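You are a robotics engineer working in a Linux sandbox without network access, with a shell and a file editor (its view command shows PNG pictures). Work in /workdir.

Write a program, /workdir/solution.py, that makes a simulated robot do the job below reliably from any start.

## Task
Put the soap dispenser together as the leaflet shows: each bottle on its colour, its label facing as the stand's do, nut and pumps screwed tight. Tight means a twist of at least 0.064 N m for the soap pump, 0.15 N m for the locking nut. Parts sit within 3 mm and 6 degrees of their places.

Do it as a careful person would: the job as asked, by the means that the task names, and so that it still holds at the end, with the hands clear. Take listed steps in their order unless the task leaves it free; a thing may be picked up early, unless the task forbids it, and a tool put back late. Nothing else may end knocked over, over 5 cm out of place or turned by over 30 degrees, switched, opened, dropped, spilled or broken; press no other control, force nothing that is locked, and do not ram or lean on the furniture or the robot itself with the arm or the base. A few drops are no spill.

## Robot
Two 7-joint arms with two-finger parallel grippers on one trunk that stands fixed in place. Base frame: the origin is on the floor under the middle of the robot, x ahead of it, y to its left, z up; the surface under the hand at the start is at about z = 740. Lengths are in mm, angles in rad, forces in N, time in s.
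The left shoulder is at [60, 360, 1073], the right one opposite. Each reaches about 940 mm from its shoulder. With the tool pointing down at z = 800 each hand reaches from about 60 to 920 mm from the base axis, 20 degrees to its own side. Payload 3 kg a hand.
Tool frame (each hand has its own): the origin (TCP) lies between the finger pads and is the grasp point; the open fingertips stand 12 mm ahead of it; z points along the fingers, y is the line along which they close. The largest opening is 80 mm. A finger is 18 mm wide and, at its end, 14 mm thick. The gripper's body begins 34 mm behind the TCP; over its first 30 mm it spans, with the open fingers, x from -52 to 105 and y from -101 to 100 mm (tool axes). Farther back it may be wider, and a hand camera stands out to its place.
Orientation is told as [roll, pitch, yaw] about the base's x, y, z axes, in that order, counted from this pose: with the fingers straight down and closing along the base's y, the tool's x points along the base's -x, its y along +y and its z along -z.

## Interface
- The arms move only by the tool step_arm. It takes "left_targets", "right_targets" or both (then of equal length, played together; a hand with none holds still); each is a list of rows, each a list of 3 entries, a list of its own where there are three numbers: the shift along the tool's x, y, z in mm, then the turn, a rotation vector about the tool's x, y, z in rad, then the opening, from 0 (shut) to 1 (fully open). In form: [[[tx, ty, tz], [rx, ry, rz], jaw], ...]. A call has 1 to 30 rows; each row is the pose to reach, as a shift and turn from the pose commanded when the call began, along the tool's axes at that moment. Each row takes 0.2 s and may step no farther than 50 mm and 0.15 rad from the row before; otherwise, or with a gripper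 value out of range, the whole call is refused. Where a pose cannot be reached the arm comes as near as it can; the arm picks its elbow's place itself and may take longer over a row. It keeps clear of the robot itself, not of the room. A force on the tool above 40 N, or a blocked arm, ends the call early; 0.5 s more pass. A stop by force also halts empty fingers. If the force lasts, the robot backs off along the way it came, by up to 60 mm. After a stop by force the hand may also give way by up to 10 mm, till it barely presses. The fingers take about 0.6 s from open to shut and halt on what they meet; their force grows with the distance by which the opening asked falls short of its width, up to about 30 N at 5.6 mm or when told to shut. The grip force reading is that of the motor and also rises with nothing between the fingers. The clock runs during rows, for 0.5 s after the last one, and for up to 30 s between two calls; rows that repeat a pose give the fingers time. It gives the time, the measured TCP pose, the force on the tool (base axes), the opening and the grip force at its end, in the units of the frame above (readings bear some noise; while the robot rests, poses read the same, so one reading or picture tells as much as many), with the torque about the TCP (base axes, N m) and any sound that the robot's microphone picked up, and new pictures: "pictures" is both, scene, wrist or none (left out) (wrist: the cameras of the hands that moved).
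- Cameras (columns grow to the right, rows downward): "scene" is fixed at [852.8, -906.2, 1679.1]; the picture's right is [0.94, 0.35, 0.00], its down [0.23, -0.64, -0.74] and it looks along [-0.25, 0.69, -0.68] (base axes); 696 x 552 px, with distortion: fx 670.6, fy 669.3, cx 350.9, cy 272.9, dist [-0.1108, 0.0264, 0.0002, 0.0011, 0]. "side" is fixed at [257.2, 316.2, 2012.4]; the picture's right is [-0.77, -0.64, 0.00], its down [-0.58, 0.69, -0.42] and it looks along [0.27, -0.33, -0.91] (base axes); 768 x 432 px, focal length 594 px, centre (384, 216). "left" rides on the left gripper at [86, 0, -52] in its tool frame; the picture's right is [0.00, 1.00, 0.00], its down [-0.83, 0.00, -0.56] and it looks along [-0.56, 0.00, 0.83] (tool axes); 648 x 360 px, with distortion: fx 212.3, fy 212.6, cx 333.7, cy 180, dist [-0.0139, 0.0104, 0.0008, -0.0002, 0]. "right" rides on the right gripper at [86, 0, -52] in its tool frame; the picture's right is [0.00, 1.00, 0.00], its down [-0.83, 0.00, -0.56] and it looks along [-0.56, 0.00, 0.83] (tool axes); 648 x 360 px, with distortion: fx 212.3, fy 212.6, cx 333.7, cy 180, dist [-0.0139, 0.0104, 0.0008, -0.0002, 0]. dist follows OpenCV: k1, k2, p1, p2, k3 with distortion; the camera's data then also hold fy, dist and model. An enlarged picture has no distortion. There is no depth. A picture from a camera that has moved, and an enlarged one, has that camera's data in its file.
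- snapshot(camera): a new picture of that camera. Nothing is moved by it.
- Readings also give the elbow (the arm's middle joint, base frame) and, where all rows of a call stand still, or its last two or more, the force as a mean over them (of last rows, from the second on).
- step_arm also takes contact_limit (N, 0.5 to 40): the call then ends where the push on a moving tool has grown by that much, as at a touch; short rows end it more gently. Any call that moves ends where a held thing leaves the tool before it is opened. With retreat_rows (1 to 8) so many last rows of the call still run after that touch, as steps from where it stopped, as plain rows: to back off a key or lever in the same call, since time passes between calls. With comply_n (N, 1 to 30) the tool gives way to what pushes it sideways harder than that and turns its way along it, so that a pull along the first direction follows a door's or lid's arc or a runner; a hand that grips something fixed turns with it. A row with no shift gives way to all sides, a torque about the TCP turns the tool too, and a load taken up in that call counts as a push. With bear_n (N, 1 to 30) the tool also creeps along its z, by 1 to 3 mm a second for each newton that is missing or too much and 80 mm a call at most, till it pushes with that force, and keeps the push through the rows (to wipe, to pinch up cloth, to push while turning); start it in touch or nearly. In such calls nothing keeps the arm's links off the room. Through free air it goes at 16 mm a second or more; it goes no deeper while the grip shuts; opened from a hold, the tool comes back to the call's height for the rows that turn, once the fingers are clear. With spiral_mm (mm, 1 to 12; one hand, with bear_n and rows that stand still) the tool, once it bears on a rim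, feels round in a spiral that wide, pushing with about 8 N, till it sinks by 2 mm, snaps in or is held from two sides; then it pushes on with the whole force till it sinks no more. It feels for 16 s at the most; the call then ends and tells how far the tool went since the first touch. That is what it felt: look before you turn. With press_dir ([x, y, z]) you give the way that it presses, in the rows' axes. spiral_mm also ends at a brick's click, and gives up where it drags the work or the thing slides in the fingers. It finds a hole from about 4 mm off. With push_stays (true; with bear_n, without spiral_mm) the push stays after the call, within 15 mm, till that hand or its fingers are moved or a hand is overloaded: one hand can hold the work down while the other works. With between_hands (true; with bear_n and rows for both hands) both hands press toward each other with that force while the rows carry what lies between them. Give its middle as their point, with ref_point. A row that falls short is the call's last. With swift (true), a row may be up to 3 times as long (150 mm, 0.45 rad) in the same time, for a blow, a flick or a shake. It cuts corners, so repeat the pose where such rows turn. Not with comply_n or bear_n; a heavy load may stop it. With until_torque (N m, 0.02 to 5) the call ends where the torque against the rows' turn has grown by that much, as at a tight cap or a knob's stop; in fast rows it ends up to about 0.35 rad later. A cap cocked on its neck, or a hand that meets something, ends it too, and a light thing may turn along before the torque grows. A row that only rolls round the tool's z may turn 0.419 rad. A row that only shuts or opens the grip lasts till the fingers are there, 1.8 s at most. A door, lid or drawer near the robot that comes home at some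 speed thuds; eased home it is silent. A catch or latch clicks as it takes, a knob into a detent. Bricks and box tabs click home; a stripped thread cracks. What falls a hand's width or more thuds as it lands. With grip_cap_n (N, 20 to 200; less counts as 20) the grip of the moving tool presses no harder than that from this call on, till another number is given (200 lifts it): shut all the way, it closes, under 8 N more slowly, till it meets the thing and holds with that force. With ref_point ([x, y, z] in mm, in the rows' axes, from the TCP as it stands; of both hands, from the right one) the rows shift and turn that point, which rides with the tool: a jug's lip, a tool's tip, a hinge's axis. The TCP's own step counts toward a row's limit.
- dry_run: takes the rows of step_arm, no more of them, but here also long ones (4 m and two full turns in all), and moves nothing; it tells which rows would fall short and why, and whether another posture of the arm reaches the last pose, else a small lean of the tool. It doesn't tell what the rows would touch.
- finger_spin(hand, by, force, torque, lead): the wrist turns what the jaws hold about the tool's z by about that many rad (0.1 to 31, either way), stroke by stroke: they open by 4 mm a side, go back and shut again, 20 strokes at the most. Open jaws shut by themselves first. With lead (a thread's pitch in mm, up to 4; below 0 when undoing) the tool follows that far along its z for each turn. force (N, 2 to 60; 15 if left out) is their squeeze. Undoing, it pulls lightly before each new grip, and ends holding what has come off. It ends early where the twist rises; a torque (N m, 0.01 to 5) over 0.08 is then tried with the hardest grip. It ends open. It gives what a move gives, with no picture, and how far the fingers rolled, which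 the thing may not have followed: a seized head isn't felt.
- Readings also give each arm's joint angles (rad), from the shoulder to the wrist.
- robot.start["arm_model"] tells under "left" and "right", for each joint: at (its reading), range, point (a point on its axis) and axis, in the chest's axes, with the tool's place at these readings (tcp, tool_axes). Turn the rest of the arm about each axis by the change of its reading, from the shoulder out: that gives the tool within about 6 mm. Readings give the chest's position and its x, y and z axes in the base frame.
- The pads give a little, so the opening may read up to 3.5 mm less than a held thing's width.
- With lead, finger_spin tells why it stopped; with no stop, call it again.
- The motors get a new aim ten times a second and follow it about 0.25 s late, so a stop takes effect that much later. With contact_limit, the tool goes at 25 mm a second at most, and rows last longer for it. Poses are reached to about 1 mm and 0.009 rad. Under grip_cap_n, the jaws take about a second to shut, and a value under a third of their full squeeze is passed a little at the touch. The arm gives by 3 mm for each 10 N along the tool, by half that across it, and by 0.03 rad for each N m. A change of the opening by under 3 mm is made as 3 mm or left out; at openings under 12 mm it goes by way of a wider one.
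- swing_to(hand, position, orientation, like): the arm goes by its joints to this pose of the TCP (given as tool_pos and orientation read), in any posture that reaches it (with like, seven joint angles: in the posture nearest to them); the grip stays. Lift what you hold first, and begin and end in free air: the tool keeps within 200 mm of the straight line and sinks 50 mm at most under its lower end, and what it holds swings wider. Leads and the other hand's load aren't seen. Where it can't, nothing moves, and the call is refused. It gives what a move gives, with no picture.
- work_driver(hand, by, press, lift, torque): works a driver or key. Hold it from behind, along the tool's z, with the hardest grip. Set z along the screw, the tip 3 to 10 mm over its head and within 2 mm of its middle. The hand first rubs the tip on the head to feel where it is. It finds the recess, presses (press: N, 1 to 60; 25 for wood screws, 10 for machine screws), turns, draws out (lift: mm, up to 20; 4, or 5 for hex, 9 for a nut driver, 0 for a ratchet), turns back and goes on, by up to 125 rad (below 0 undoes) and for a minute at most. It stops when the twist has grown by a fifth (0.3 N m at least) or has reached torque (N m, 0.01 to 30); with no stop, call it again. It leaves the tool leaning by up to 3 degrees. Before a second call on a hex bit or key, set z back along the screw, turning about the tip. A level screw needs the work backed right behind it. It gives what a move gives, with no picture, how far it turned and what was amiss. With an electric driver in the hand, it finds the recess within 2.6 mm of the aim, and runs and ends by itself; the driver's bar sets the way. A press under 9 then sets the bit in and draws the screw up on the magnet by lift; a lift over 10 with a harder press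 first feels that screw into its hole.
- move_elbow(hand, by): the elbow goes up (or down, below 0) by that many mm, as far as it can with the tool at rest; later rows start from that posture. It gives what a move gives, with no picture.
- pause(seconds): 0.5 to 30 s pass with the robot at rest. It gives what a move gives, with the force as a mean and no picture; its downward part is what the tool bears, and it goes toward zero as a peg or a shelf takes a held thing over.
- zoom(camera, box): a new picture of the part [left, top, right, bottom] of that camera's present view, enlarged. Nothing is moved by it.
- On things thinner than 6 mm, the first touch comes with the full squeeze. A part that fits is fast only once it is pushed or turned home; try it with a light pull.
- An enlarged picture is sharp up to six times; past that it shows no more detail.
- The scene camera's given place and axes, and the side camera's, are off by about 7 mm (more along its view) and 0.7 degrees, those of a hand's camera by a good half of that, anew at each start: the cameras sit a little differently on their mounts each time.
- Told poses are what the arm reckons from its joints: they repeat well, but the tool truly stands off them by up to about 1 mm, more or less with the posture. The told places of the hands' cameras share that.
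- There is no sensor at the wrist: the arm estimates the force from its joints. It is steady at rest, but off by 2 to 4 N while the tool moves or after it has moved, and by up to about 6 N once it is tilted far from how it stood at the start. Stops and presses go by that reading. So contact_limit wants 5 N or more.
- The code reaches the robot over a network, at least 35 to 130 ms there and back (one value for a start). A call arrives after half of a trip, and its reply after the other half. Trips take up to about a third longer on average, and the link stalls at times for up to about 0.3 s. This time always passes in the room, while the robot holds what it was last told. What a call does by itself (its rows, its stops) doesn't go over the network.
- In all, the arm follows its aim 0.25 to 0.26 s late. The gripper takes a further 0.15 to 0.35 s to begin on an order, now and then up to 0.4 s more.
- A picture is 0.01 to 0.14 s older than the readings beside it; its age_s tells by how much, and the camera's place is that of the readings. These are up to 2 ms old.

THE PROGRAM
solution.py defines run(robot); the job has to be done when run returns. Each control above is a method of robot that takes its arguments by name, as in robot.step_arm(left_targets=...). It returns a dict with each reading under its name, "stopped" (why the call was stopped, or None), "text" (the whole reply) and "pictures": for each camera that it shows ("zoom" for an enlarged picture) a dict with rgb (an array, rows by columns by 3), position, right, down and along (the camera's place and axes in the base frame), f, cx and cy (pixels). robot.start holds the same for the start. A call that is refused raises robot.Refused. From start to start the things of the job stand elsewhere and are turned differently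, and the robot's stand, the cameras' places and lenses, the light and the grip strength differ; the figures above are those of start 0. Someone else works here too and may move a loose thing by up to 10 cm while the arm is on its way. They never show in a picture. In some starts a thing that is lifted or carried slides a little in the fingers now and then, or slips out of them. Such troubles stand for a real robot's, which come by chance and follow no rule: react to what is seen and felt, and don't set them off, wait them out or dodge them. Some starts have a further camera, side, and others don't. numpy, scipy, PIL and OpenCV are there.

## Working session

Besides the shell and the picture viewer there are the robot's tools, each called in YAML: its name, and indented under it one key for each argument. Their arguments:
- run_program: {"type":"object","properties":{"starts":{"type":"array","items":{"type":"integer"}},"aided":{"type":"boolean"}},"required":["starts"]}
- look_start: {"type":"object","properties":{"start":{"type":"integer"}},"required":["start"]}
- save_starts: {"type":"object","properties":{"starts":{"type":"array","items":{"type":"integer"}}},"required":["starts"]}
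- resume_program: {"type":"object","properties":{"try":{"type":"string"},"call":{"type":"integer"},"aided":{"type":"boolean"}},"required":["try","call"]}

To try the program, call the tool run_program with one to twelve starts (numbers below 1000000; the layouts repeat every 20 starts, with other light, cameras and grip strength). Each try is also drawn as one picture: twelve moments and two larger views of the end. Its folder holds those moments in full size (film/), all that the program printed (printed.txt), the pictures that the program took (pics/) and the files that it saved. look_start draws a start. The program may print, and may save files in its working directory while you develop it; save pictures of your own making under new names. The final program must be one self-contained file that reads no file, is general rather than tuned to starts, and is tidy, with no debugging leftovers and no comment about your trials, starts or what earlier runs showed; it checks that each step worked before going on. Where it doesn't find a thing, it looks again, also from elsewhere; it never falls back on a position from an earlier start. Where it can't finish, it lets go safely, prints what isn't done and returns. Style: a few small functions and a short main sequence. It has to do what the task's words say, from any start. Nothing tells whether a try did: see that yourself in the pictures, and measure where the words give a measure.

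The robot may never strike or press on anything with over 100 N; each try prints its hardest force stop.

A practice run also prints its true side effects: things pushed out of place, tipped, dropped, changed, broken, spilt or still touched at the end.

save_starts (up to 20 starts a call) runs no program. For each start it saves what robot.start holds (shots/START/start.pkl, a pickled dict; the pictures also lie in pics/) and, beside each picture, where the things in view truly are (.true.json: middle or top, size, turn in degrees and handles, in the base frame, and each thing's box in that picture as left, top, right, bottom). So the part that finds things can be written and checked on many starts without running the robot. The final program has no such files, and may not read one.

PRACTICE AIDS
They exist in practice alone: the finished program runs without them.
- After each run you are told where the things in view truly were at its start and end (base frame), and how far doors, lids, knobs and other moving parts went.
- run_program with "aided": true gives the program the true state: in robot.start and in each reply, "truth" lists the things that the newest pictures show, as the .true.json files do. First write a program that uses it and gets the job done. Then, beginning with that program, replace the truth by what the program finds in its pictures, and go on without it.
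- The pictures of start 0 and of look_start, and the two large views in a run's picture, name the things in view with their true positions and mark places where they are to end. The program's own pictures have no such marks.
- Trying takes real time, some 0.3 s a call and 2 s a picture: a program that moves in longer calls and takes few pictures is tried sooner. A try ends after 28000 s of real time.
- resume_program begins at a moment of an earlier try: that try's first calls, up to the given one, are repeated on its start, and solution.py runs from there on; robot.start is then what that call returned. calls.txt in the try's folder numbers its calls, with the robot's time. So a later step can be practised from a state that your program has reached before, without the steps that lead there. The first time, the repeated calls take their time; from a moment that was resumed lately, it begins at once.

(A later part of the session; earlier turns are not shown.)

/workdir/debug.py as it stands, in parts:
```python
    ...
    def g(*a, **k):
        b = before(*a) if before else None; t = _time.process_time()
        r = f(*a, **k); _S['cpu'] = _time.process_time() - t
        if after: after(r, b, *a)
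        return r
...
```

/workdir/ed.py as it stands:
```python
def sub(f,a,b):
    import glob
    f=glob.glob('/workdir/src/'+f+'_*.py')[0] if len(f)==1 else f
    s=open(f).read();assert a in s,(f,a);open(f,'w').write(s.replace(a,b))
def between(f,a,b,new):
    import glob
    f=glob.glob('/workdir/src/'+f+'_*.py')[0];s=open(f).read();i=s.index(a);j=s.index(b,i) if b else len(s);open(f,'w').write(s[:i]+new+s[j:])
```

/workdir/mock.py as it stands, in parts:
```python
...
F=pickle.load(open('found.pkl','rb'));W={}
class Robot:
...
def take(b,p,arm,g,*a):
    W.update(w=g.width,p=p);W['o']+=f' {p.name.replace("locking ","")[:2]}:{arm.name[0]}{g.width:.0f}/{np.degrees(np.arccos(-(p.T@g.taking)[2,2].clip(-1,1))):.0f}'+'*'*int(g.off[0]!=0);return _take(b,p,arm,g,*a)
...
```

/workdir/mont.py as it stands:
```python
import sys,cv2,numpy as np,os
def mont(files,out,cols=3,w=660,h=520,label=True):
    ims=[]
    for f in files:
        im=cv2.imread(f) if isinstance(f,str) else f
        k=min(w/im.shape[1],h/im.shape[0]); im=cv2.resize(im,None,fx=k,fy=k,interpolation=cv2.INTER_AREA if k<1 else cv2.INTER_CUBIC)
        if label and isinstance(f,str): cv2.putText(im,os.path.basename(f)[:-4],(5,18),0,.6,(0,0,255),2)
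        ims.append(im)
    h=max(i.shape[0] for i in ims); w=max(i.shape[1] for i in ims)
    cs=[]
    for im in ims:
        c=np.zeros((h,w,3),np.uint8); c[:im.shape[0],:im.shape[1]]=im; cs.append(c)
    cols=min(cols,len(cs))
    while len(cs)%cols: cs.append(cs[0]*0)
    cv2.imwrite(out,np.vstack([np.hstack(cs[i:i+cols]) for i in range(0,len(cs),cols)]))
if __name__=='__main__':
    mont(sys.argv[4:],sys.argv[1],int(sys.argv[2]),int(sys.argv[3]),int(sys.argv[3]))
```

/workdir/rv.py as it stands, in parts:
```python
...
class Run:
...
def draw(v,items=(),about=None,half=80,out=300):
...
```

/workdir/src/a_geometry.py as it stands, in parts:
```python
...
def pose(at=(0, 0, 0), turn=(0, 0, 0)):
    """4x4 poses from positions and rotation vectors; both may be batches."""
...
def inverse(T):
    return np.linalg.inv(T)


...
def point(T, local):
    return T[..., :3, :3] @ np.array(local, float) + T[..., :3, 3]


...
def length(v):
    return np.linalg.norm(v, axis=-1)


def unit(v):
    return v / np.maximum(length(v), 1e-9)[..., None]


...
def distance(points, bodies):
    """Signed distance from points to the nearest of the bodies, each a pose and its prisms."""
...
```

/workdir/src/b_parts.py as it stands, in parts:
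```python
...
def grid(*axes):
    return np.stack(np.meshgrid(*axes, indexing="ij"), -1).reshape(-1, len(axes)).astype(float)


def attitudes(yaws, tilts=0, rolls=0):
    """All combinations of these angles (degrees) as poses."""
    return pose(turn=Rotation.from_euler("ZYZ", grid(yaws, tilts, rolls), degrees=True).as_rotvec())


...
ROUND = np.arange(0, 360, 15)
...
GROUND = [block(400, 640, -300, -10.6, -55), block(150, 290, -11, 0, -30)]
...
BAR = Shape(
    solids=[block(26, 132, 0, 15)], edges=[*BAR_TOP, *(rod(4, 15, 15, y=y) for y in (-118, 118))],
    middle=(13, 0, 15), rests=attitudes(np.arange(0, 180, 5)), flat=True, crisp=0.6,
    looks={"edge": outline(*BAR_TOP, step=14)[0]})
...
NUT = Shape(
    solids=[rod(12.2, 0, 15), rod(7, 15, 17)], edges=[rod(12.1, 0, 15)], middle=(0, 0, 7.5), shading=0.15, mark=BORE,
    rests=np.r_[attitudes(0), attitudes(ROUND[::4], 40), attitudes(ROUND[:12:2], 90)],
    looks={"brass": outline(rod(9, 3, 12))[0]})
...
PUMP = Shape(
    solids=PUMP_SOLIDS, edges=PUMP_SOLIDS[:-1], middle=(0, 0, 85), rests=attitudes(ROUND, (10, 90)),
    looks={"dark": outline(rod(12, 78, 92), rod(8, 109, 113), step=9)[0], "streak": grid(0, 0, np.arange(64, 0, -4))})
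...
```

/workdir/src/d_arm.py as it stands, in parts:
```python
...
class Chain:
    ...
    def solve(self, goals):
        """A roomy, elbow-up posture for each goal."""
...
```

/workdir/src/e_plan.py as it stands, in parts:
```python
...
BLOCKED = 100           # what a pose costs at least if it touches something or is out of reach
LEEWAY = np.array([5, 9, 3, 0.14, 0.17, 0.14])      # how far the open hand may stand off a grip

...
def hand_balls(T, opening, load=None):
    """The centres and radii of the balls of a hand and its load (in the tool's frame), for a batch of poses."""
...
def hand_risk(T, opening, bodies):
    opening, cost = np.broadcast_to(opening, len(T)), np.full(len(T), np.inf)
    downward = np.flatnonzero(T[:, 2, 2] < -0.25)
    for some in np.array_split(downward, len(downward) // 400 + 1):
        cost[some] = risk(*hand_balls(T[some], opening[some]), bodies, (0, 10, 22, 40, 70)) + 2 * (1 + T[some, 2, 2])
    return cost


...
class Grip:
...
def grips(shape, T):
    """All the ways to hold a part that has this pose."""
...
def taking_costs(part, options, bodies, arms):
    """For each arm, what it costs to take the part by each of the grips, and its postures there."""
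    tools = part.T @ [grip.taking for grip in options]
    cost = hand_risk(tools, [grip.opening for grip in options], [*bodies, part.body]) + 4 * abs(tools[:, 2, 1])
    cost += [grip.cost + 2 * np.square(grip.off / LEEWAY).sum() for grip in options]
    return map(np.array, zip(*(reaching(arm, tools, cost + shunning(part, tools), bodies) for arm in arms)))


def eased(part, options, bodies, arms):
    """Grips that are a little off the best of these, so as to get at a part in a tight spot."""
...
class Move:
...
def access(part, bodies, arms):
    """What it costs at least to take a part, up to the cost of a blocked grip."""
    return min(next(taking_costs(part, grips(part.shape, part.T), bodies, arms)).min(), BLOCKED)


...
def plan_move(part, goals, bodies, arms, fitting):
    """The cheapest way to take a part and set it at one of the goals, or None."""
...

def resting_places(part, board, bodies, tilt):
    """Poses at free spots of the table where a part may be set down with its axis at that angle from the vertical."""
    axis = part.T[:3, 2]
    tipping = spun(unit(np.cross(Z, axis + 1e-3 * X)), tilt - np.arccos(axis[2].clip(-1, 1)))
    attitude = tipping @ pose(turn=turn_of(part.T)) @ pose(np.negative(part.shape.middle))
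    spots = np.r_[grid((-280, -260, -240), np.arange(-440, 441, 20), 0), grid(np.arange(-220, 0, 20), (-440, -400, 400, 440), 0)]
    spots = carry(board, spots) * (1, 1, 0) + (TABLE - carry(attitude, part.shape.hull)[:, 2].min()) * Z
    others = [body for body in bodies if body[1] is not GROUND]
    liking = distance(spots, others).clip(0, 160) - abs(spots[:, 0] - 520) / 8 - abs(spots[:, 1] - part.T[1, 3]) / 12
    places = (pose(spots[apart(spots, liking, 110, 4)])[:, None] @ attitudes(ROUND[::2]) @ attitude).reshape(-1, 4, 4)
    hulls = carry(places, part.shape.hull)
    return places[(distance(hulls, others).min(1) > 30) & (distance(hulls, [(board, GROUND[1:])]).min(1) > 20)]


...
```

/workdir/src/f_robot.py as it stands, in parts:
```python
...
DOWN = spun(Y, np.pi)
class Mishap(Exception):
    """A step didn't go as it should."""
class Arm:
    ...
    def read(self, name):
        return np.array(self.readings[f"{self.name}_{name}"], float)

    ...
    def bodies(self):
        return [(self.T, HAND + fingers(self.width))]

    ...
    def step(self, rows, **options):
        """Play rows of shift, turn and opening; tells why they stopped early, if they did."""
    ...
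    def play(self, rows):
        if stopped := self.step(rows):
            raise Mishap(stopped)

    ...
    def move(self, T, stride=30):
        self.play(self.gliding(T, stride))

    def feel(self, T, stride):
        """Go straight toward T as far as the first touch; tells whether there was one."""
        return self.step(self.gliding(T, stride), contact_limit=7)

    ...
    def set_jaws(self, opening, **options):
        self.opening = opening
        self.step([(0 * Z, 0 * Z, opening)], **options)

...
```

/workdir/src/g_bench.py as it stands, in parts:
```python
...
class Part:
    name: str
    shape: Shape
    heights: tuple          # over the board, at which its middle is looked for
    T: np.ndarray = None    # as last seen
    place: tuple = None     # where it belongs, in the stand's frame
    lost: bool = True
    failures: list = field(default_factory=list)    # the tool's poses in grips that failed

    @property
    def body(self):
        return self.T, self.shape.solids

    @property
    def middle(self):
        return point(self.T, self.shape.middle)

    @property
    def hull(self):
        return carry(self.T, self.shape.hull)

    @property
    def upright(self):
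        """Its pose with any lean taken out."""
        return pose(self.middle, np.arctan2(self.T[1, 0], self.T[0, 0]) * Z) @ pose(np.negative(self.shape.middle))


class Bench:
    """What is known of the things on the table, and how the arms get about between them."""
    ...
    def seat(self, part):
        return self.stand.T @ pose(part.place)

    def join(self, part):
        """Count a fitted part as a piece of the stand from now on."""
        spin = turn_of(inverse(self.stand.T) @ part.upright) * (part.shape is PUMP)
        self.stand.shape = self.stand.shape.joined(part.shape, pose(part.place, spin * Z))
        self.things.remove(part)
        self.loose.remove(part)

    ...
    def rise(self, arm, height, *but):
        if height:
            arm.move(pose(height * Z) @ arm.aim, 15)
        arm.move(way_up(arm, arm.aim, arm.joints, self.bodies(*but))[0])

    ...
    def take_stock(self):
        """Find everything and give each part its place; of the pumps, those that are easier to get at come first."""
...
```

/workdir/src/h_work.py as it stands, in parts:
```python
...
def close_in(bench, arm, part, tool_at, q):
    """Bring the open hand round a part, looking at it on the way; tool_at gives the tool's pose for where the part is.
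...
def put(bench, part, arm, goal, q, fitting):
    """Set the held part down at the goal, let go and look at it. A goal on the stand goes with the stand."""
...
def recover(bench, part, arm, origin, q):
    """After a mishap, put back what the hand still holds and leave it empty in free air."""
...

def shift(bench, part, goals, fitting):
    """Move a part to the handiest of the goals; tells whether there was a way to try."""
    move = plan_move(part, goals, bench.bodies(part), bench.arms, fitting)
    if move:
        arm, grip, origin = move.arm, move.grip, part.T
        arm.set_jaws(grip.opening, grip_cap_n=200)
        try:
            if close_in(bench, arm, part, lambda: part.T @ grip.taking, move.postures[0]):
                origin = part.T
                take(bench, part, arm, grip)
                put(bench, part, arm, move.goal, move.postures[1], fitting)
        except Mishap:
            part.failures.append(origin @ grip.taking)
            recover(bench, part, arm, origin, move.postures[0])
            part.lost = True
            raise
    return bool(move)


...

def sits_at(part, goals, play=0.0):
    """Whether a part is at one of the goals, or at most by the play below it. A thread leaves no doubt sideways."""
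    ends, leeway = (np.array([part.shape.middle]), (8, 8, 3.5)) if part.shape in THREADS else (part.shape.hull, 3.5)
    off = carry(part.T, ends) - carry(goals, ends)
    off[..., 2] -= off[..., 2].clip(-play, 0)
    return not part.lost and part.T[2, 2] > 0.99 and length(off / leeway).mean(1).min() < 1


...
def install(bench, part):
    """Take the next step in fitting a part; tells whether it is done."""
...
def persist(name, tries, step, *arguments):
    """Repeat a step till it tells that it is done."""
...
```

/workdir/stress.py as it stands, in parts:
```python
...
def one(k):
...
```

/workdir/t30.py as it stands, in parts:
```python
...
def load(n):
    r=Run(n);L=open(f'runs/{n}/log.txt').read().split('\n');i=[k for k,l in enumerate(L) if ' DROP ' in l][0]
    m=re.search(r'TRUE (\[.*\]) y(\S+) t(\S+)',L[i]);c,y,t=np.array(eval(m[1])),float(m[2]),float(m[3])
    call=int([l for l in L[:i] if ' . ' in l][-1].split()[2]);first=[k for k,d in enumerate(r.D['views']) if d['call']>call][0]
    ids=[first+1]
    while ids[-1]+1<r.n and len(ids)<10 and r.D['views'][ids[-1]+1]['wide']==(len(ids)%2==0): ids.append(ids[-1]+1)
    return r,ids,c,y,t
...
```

```bash
cd /workdir && cat > t31.py <<'E'
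from rv import *
r=Run('033_start72');n=r.n
ids=[i for i in range(n-10,n) if not r.D['views'][i]['wide']]
T=[t for t,l in r.D['views'][n-1]['things'][6:]]
print([point(t,(0,0,85)) for t in T], r.S[:3,3])
P=min(T,key=lambda t:t[2,3])
ims=[draw(r[i],[(PUMP,P)],about=point(P,(0,0,60)),half=120,out=400) for i in ids]
cv2.imwrite('t.png',np.vstack([np.hstack(ims[:3]),np.hstack((ims+[0*ims[0]]*2)[3:6])]))
E
python3 t31.py; cat mock.py stress.py
```

```text
[array([705.09,  21.24, 877.02]), array([ 698.31, -220.15,  767.46]), array([705.28, -40.7 , 877.  ])] [704.96 -40.51 750.6 ]
"""kinematic mock: perfect perception, tests planning logic"""
import os
os.environ['OPENBLAS_NUM_THREADS']='1'
import time,sys,pickle,glob,traceback
for f in sorted(glob.glob('src/[a-h]_*.py')): exec(compile(open(f).read(),f,'exec'))
np.set_printoptions(suppress=True,linewidth=200,precision=1)
F=pickle.load(open('found.pkl','rb'));W={}
class Robot:
    class Refused(Exception): pass
    def __init__(s,k):
        s.start=pickle.load(open(f'shots/{k}/start.pkl','rb'));s.t=0
        s.ch={n:Chain(s.start['arm_model'][n],pose(s.start['chest position'])) for n in('left','right')}
        s.q={n:np.array(s.start[n+'_joint angles']) for n in s.ch};s.w={n:80 for n in s.ch};s.tz=0
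    def reply(s,stopped=None):
        r=dict(stopped=stopped,text='',time_s=s.t)
        for n in s.ch:
            T=s.ch[n].forward(s.q[n][None])[0][0]
            r.update({n+'_tool_pos':T[:3,3],n+'_orientation':Rotation.from_matrix((T@DOWN)[:3,:3]).as_euler('xyz'),n+'_joint angles':s.q[n],n+'_grip_width':s.w[n],n+'_torque':[0,0,s.tz],n+'_contact_force':[0,0,0]})
        return r
    def swing_to(s,hand,position,orientation,like):
        b=W['b'];a=b.arms[hand=='right']
        q,room=s.ch[hand].follow(np.array([like]),(pose(position,Rotation.from_euler('xyz',orientation).as_rotvec())@DOWN)[None],20)
        if room[0]<0: raise s.Refused('reach')
        T=s.ch[hand].forward(np.linspace(s.q[hand],q[0],30))[0];P=T[:,:3,3]
        r=risk(*a.balls(T),b.bodies(*[W.get('p')]*bool(a.load))+b.arms[hand=='left'].bodies()).max()
        u=unit(P[-1]-P[0]);dev=length(np.cross(P-P[0],u)).max();sink=min(P[0,2],P[-1,2])-P[:,2].min()
        if r>20 or dev>200 or sink>50: W['o']+=f' SWING(r{r:.0f},d{dev:.0f},s{sink:.0f})'
        s.q[hand]=q[0];s.t+=3;return s.reply()
    def step_arm(s,left_targets=None,right_targets=None,**k):
        n='left' if left_targets else 'right';rows=left_targets or right_targets;T0=s.ch[n].forward(s.q[n][None])[0][0];s.t+=.7
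        assert len(rows)<=30
        if 'contact_limit' in k and s.w[n] and rows[0][2]==0: rows=rows[:-1] or rows
        for sh,tu,j in rows:
            T=T0@pose(sh,tu);q,room=s.ch[n].follow(s.q[n][None],T[None],5);s.q[n]=q[0];s.t+=.2
            w=j*80 or W['w'];s.t+=1.*(w!=s.w[n]);s.w[n]=w
            if j: s.tz=0
            if len(rows)==1 and abs(tu[2]-.06)<1e-6: s.tz=.4
        if room[0]<-.01: W['o']+=f' SHORT({-room[0]*300:.0f})'
        return s.reply()
    def finger_spin(s,hand,by,torque,force): s.w[hand]=38;return s.reply('the twist at the wrist rose to the torque asked for')
    def zoom(s,camera,box):
        W['pics']+=1;return dict(s.reply(),pictures={'zoom':s.start['pictures'][camera]})
def survey(s):
    W['b']=s;L=W['L'];s.board=L[0].copy();s.board[2,3]=BOARD;s.stand.T=s.board;s.stand.lost=False
    for t,T in zip(s.things[1:],L[1:]): t.T=s.grounded(t,T);t.lost=False
    list(s.stations());return []
Bench.survey=survey
Evidence.at=lambda s,c,p:-abs(p[:,1]-W['b'].board[1,3]-PLACES[list(HUES).index(c)])
def align(shape,views,placed,slack,*a): return np.zeros(len(slack)),.7
def fit(shape,T,*a): return T,.7
def orient(shape,T,*a): return T,1
def spot(s,t,*a): W['o']+=' SEARCH'*t.lost;t.lost=False;return True
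Bench.spot=spot
_take,_screw,_withdraw=take,screw,withdraw
def take(b,p,arm,g,*a):
    W.update(w=g.width,p=p);W['o']+=f' {p.name.replace("locking ","")[:2]}:{arm.name[0]}{g.width:.0f}/{np.degrees(np.arccos(-(p.T@g.taking)[2,2].clip(-1,1))):.0f}'+'*'*int(g.off[0]!=0);return _take(b,p,arm,g,*a)
def screw(b,p):
    seat=b.seat(p)
    W.update(w=THREADS[p.shape].width,seat=seat[2,3]+THREADS[p.shape].height,end=seat);W['o']+='|';return _screw(b,p)
def withdraw(b,p,*a):
    p.T=W.pop('end') if 'end' in W else b.grounded(p,p.T);return _withdraw(b,p,*a)
_mi=Mishap.__init__
def mi(s,*a): _mi(s,*a);W['o']+=f' MISHAP({a[0][:40]})'
Mishap.__init__=mi
def one(k):
    W.update(o=f'{k}',L=F[k%20],pics=0);r=Robot(k%20);t=time.time()
    if k>=20:
        rg=np.random.default_rng(k);W['L']=[pose([rg.choice([655,705,755])-F[k%20][0][0,3],rg.choice([-90,-40,10,60,110])-F[k%20][0][1,3],0])@T for T in F[k%20]];W['o']+=str(W['L'][0][:2,3])
    globals()['print']=lambda *a: W.update(o=W['o']+' '+a[0][:100]*('assembled' not in a[0]))
    try: run(r)
    except Exception: W['o']+=traceback.format_exc()[-700:]
    sys.stdout.write(W['o']+f' sim{r.t:.0f} pics{W["pics"]} cpu{time.time()-t:.0f}\n');sys.stdout.flush()
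if __name__=='__main__':
    from multiprocessing import Pool
    Pool(2).map(one,[int(a) for a in sys.argv[1:]] or range(20),1)
import mock,sys
from mock import *
def one(k):
    rg=np.random.default_rng(k);L=F[k%20];W.update(o='',L=L,pics=0);r=Robot(k%20);b=Bench(r);b.take_stock()
    n={'n':4,'b':rg.integers(0,3),'p':rg.integers(5,8),'r':3}[sys.argv[1]]
    for p in b.loose[:n]: p.T=b.seat(p);b.join(p)
    p=b.loose[0];a,c=p.middle,b.seat(p)[:3,3]
    while 1:
        at=a+(c-a)*rg.random()+rg.normal(0,60,3)
        tilt={'n':rg.choice([0,90,180,180]),'b':rg.choice([0,90,90]),'p':rg.choice([90]),'r':0}[sys.argv[1]]
        T=pose(at)@attitudes(rg.uniform(0,360),tilt,rg.choice([0,90,180,270]) if sys.argv[1]!='p' else rg.uniform(-120,120))[0]@pose(np.negative(p.shape.middle))
        H=carry(T,p.shape.hull);on=distance(H*(1,1,0)+745*Z,[(b.board,GROUND[1:])])
        if on.min()<1 and on.max()>0: continue
        T[2,3]+=(BOARD if on.max()<=0 else TABLE)-H[:,2].min()
        if distance(carry(T,balls(p.shape.solids)[:,:3]),b.bodies(p)[1:]).min()>4 and carry(T,p.shape.hull)[:,0].max()<b.leaflet.T[0,3] and distance(carry(T,p.shape.hull),b.bodies(p)[1:]).min()>1: break
    p.T=T;o=f'{k} t{tilt} {(p.middle-b.board[:3,3]).round().astype(int).tolist()} x{b.board[0,3]:.0f}';mock.screw=lambda *a:True
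    try: persist(b,install,p,4);return None if len(W['o'])<45 else o+W['o']
    except Mishap: return o+W['o'].replace(' SEARCH','?').split(' MISHAP')[0][:60]+' FAIL'
if __name__=='__main__':
    from multiprocessing import Pool
    K=range(int(sys.argv[2])) if len(sys.argv)==3 else map(int,sys.argv[3:])
    for o in Pool(2).map(one,K,1):
        if o: print(o)
```

View /workdir/t.png

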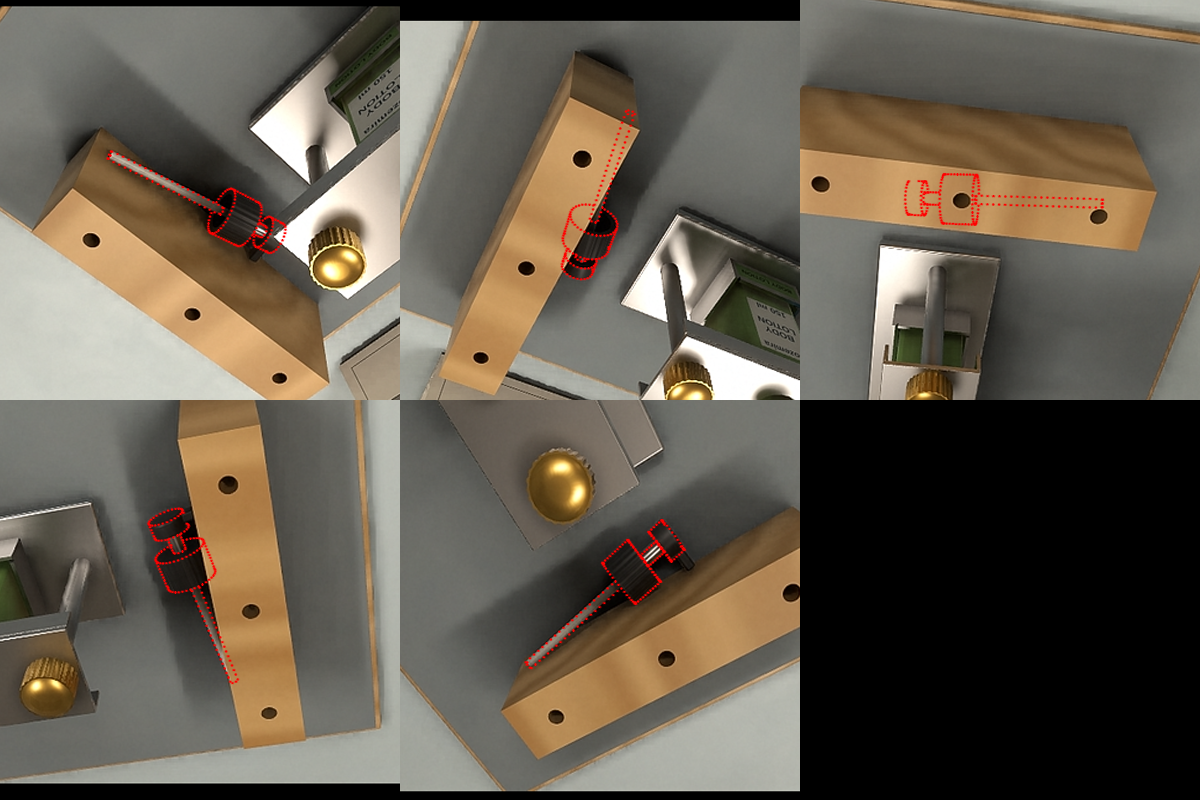

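```bash
cd /workdir && python3 - <<'E'
from ed import *
sub('e','''def resting_places(''','''def pushes(part, way):
    """Poses of the hand, given as grips, in which one fingertip stands behind a part that is to go that way."""
    ahead, aside = unit(way), unit(np.cross(Z, way))
    leans = grid((0, -0.35, 0.35), (0, -0.3, 0.3, -0.6, 0.6), np.arctan2(aside[1], aside[0]) + np.array([0, np.pi]))
    tools, found = pose(turn=Rotation.from_euler("xyz", leans).as_rotvec()) @ DOWN, []
    for off, height in grid((0, -10, 10), (9, 14, 23, 34)):
        line = (*part.middle[:2], part.hull[:, 2].min() + height) + off * aside - np.outer(range(150), ahead)
        for rear in line[distance(line, [part.body]) < 0][-1:]:
            found += [Grip(T, width, abs(off) / 3 + height / 10, False) for width, finger in ((0, 11), (0, -11), (48, 35), (48, -35))
                      for T in inverse(part.T) @ pose(rear - 14 * ahead) @ tools @ pose((0, finger, -7))]
    return found


def plan_push(part, bodies, arms):
    """The cheapest way to push a part toward where it is easier to take, or None."""
    def gap(shift):
        return distance(part.hull + shift, [body for body in bodies if body[1] is not GROUND]).min()

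    def prospect(way):
        return sum(access(replace(part, T=pose(times * way) @ part.T), bodies, arms) for times in (1, 2, 3))

    ways = [way for way in point(attitudes(ROUND[::2]), PUSH * X) if min(gap(way / 2), gap(way)) > min(gap(0), 0) - 4]
    for way in sorted(ways, key=prospect):
        swept = bodies + [(pose(-share * way) @ T, prisms) for T, prisms in bodies for share in (0.5, 1)]
        options = eased(part, pushes(part, way), swept, arms)
        costs, starts = taking_costs(part, options, swept, arms)
        arm, best = np.unravel_index(costs.argmin(), costs.shape)
        if costs.min() < BLOCKED:
            return Move(arms[arm], options[best], pose(way) @ part.T, (starts[arm, best],) * 2, costs.min())
    return None


def resting_places(''')
sub('e','''LEEWAY = np''','''PUSH = 42               # how far the hand goes to push a part out of a tight spot
LEEWAY = np''')
between('h','def shift(','def sits_at','''def relocate(bench, part, move, fitting):
    take(bench, part, move.arm, move.grip)
    put(bench, part, move.arm, move.goal, move.postures[1], fitting)


def push(bench, part, move):
    """Push a part along with the finger that stands behind it; where it ends up has to be seen anew."""
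    arm, way = move.arm, PUSH * unit((point(move.goal, part.shape.middle) - part.middle) * (1, 1, 0))
    arm.feel(pose(way) @ arm.aim, 5)
    arm.move(pose(-way / 12) @ arm.aim)
    part.T, part.lost = move.goal, True
    bench.rise(arm, 45)


def carry_out(bench, part, move, action, *arguments):
    """Bring the hand to a part as planned and act on it; tells whether there was a plan to try."""
    if move:
        arm, grip, origin = move.arm, move.grip, part.T
        arm.set_jaws(grip.opening, grip_cap_n=200)
        try:
            if close_in(bench, arm, part, lambda: part.T @ grip.taking, move.postures[0]):
                origin = part.T
                action(bench, part, move, *arguments)
        except Mishap:
            part.failures.append(origin @ grip.taking)
            recover(bench, part, arm, origin, move.postures[0])
            part.lost = True
            raise
    return bool(move)


def shift(bench, part, goals, fitting):
    """Move a part to the handiest of the goals; tells whether there was a way to try."""
    return carry_out(bench, part, plan_move(part, goals, bench.bodies(part), bench.arms, fitting), relocate, fitting)


def set_out(bench, part):
    """Move a part to an open place. If the hand can't get at it, move a loose part that lies near, or else push it."""
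    for thing in sorted(bench.loose, key=lambda thing: length(thing.middle - part.middle)):
        for tilt in np.radians({PUMP: [90], BAR: [0], NUT: [0, 105, 180]}.get(thing.shape, [0, 90])):
            if length(thing.middle - part.middle) < 220 and shift(
                    bench, thing, resting_places(thing, bench.board, bench.bodies(thing), tilt), False):
                return
    if not carry_out(bench, part, plan_push(part, bench.bodies(part), bench.arms), push):
        part.lost = True
        raise Mishap(f"the hand can't get at the {part.name}")


''')
E
sed -i 's/try: persist(b,install,p,4)/try: persist(p.name,6,install,b,p)/' stress.py
python3 - <<'E'
import re
s=open('/workdir/mock.py').read()
s=s.replace("_mi=Mishap.__init__","""_push=push
def push(b,p,m):
    W['o']+=f' PUSH{m.arm.name[0]}{m.grip.opening:.0f}{(m.goal-p.T)[:2,3].round().astype(int).tolist()}c{m.cost:.0f}';return _push(b,p,m)
_mi=Mishap.__init__""")
open('/workdir/mock.py','w').write(s)
s=open('/workdir/stress.py').read()
s=s.replace("return None if len(W['o'])<45 else o+W['o']","return None if len(W['o'])<45 and 'PUSH' not in W['o'] else o+W['o'].replace(' SEARCH','')").replace("[:60]","[:160]")
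open('/workdir/stress.py','w').write(s)
E
time python3 stress.py n 40
```

```text
2 t90 [55, -39, 12] x756 pu:r41/2* FAIL
7 t90 [-8, -169, 12] x706 pu:r41/15 pu:r30/75 pu:l5/3 FAIL
16 t90 [106, -57, 12] x755 PUSHr63[0, 42]c20 SHORT(113)? FAIL
18 t180 [-16, -182, 10] x655 pu:r13/14* pu:r48/15 PUSHr75[-42, 0]c21 nu:r24/10* nu:l24/45 nu:l24/50
20 t90 [-20, -160, 12] x655 pu:r30/62 SWING(r0,d82,s71) pu:r41/30 pu:r41/30 PUSHr70[-42, 0]c12 nu:r24/0* nu:l24/40
22 t180 [91, -115, 10] x756 pu:r41/2* pu:r13/0 FAIL
26 t90 [-76, -15, 12] x655 pu:r30/16 PUSHr75[-36, -21]c13 nu:l24/45
28 t180 [2, -164, 10] x656 pu:r30/66* pu:r41/30 pu:r48/30 FAIL
36 t180 [68, -76, 10] x755 FAIL
real	8m25.654s
user	14m28.557s
sys	0m13.158s
```

```bash
cd /workdir && python3 - <<'E'
s=open('stress.py').read()
s=s.replace("def one(k):","def make(k,kind):").replace("sys.argv[1]","kind").replace("    p.T=T;o=","    p.T=T;return b,p,tilt\ndef one(k):\n    b,p,tilt=make(k,sys.argv[1]);o=")
s=s.replace("    try: persist(p.name,6,install,b,p)","    def step():\n        if 'get at' in W['o']: raise Mishap('x')\n        return install(b,p)\n    try: persist(p.name,9,step)")
open('stress.py','w').write(s)
E
cat > t32.py <<'E'
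from stress import *
def why(b,p,g,way,arm):
    T=p.T@g.taking;o=''
    names=['ground','rack']+[t.name for t in b.things if t is not p]
    for n,body in zip(names,b.bodies(p)):
        d=[]
        for s in (0,.5,1):
            c,r=hand_balls((pose(s*way)@T)[None],g.opening);x=distance(c[0],[body])-r;d.append((x.min(),point(inverse(pose(s*way)@T),c[0][x.argmin()])))
        m=min(d,key=lambda a:a[0])
        if m[0]<1.5: o+=f' {n}:{m[0]:.1f}@{m[1].round()}'
    return o+f' room{arm.chain.solve(T[None])[1][0]:.2f}'
def go(k):
    b,p,_=make(k,sys.argv[1])
    for q in b.loose[1:]: q.T=pose((-500,0,0))@q.T
    bodies=b.bodies(p);o=f'{k} {p.middle-b.board[:3,3]}\n'
    gap=lambda s:distance(p.hull+s,bodies[1:]).min()
    for way in [way for way in point(attitudes(ROUND[::6]), PUSH * X) if min(gap(way / 2), gap(way)) > min(gap(0), 0) - 4]:
        t=time.time();swept = bodies + [(pose(-share * way) @ T, prisms) for T, prisms in bodies for share in (0.5, 1)]
        P=pushes(p,way);options = eased(p, P, swept, b.arms);costs, starts = taking_costs(p, options, swept, b.arms)
        a,i=np.unravel_index(costs.argmin(), costs.shape);g=options[i];T=p.T@g.taking
        o+=f'  {way.round()} n{len(P)} cost {costs.min():.0f} t{time.time()-t:.1f} open{g.opening:.0f} z{T[:3,2].round(1)} x{T[:3,0].round(1)}'+why(b,p,g,way,b.arms[a])+'\n'
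    return o
if __name__=='__main__':
    from multiprocessing import Pool
    print(*Pool(2).map(go,map(int,sys.argv[2:]),1))
E
python3 t32.py n 2 7 16 22 28 36
```

```text
2 [ 55.2 -39.   12.2]
  [42.  0.  0.] n840 cost inf t1.3 open9 z[ 0.  0. -1.] x[-0. -1. -0.] stand:-25.1@[  0.   9. -88.] room0.30
  [ 0. 42.  0.] n600 cost 6731 t1.9 open60 z[-0.7  0.3 -0.7] x[-0.7 -0.   0.7] room-1.60
  [ -0. -42.   0.] n360 cost 6651 t1.8 open56 z[-0.7  0.2 -0.7] x[-0.7 -0.   0.7] room-1.58
 7 [  -7.7 -169.3   12.2]
  [42.  0.  0.] n840 cost 139 t1.5 open71 z[ 0.1 -0.  -1. ] x[ 0.1 -1.   0. ] room1.01
  [-42.   0.   0.] n840 cost 281 t1.5 open64 z[ 0. -0. -1.] x[ 0. -1.  0.] stand:-7.0@[-49. -12. -77.] room0.92
 16 [105.6 -57.2  12.2]
  [42.  0.  0.] n840 cost inf t1.1 open9 z[ 0.  0. -1.] x[-0. -1. -0.] stand:-33.4@[  0.  63. -71.] leaflet:-18.8@[  0. -81. -54.] room-1.43
  [ 0. 42.  0.] n840 cost 20 t2.1 open63 z[ 0.2  0.4 -0.9] x[1.  0.  0.3] room0.10
  [-42.   0.   0.] n840 cost inf t1.1 open9 z[-0. -0. -1.] x[ 0.  1. -0.] stand:-25.1@[ -0. -81. -88.] leaflet:-21.2@[  0.  81. -71.] room-2.01
  [ -0. -42.   0.] n840 cost 268 t2.0 open60 z[ 0.3  0.3 -0.9] x[ 1.  -0.1  0.3] room-0.05
 22 [  91.3 -114.8    9.5]
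  [42.  0.  0.] n720 cost inf t1.1 open9 z[ 0.  0. -1.] x[-0. -1. -0.] rack:-14.0@[105.  -9. -51.] stand:-25.1@[  0.  45. -88.] leaflet:-5.0@[  0. -81. -54.] room-0.18
  [ 0. 42.  0.] n720 cost 646 t1.6 open69 z[ 0.  -0.1 -1. ] x[ 1.  -0.1  0.1] room-0.17
  [-42.   0.   0.] n720 cost inf t1.0 open9 z[-0. -0. -1.] x[ 0.  1. -0.] stand:-25.1@[  0. -81. -88.] leaflet:-21.6@[  0.  81. -71.] room-1.93
  [ -0. -42.   0.] n720 cost 571 t1.6 open12 z[-0.  -0.4 -0.9] x[ 1. -0. -0.] room-0.14
 28 [   1.5 -163.9    9.5]
  [42.  0.  0.] n720 cost inf t1.4 open9 z[ 0.  0. -1.] x[-0. -1. -0.] stand:-5.0@[-49. -12. -77.] room-0.10
  [ 0. 42.  0.] n720 cost inf t1.2 open9 z[-0.  0. -1.] x[ 1. -0. -0.] rack:-28.0@[  0.  45. -54.] stand:-25.1@[  0. -81. -88.] room-1.17
  [-42.   0.   0.] n720 cost inf t1.4 open9 z[-0. -0. -1.] x[ 0.  1. -0.] rack:-17.0@[-49. -12. -48.] stand:-20.5@[105.   0. -51.] room-1.19
 36 [ 67.6 -75.8   9.5]
  [42.  0.  0.] n720 cost inf t1.1 open9 z[ 0.  0. -1.] x[-0. -1. -0.] stand:-27.2@[  0.  63. -54.] room-1.11
  [ 0. 42.  0.] n720 cost 6828 t1.9 open61 z[-0.6 -0.2 -0.8] x[-0.8  0.   0.6] room-1.64
  [ -0. -42.   0.] n720 cost 6916 t1.8 open63 z[-0.6 -0.2 -0.8] x[-0.8  0.1  0.6] room-1.66
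```

```bash
cd /workdir && python3 - <<'E'
from ed import *
between('e','def pushes(','def resting_places','''def pushes(part, ahead):
    """Grips of no width that set the shut fingers behind a part: spreading them pushes it ahead."""
    aside, found = np.cross(Z, ahead), []
    tools = attitudes(np.degrees(np.arctan2(aside[1], aside[0])) + np.array([0, 180]), np.arange(144, 217, 12))
    for off, height in grid((0, -5, 5, -10, 10), (9, 14, 23, 34)):
        line = (*part.middle[:2], part.hull[:, 2].min() + height) + off * aside - np.outer(range(150), ahead)
        for rear in line[distance(line, [part.body]) < 0][-1:]:
            found += [Grip(T, 0, abs(off) / 3 + (height + back) / 10, False) for back in (23, 31)
                      for T in inverse(part.T) @ pose(rear - back * ahead) @ tools @ pose(-7 * Z)]
    return found


def plan_push(part, bodies, arms):
    """The cheapest way to push a part toward where it is easier to take, or None."""
    def gap(shift):
        return distance(part.hull + shift, [body for body in bodies if body[1] is not GROUND]).min()

    def prospect(way):
        return sum(access(replace(part, T=pose(times * way) @ part.T), bodies, arms) for times in (1, 2, 4))

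    ways = [way for way in point(attitudes(ROUND[::2]), PUSH * X) if min(gap(way / 2), gap(way)) > min(gap(0), 0) - 4]
    for way in sorted(ways, key=prospect):
        options = eased(part, pushes(part, unit(way)), bodies, arms)
        costs, starts = taking_costs(part, options, bodies, arms)
        arm, best = np.unravel_index(costs.argmin(), costs.shape)
        if costs.min() < BLOCKED:
            return Move(arms[arm], options[best], pose(way) @ part.T, (starts[arm, best],), costs.min())
    return None


''')
sub('e','PUSH = 42               # how far the hand goes to push a part out of a tight spot','PUSH = 30               # how far spreading fingers push a part')
sub('e','''    cost += [grip.cost + 2 * np.square''','''    if options[0].width == 0:
        cost = np.maximum(cost, hand_risk(tools, 80, bodies))
    cost += [grip.cost + 2 * np.square''')
between('h','def push(','def carry_out','''def push(bench, part, move):
    """Spread the fingers that stand behind a part; where it ends up has to be seen anew."""
    move.arm.play([(0 * Z, 0 * Z, opening) for opening in np.linspace(move.grip.opening, 80, 7)[1:]])
    move.arm.set_jaws(move.grip.opening)
    part.T, part.lost = move.goal, True
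    bench.rise(move.arm, 45)


''')
E
time python3 stress.py n 0 7 16 18 20 26 28
```

```text
7 t90 [-8, -169, 12] x706 pu:r41/15 pu:r30/75 pu:l5/3 PUSHr21[-30, 0]c11 nu:r24/3* nu:r24/50
16 t90 [106, -57, 12] x755 PUSHr7[0, 30]c15? PUSHr13[0, 30]c19? FAIL
18 t180 [-16, -182, 10] x655 pu:r13/14* pu:r48/15 PUSHr10[30, 0]c7? PUSHr11[-30, 0]c8? PUSHr10[30, 0]c7? PUSHr11[-30, 0]c8? PUSHr10[30, 0]c7? PUSHr11[-30, 0]c8? PUSHr10[30, 0]c7 FAIL
20 t90 [-20, -160, 12] x655 pu:r30/62 SWING(r0,d82,s71) pu:r41/30 pu:r41/30 PUSHr30[-30, 0]c23 nu:r24/0* nu:l24/40
26 t90 [-76, -15, 12] x655 pu:r30/16 PUSHl7[-15, 26]c10 nu:l24/45
28 t180 [2, -164, 10] x656 pu:r30/66* pu:r41/30 pu:r48/30 PUSHr14[-30, 0]c7? nu:r24/7* nu:r24/20 nu:r24/20 nu:r24/20 nu:r24/20 FAIL
real	2m13.337s
user	3m52.795s
sys	0m5.079s
```

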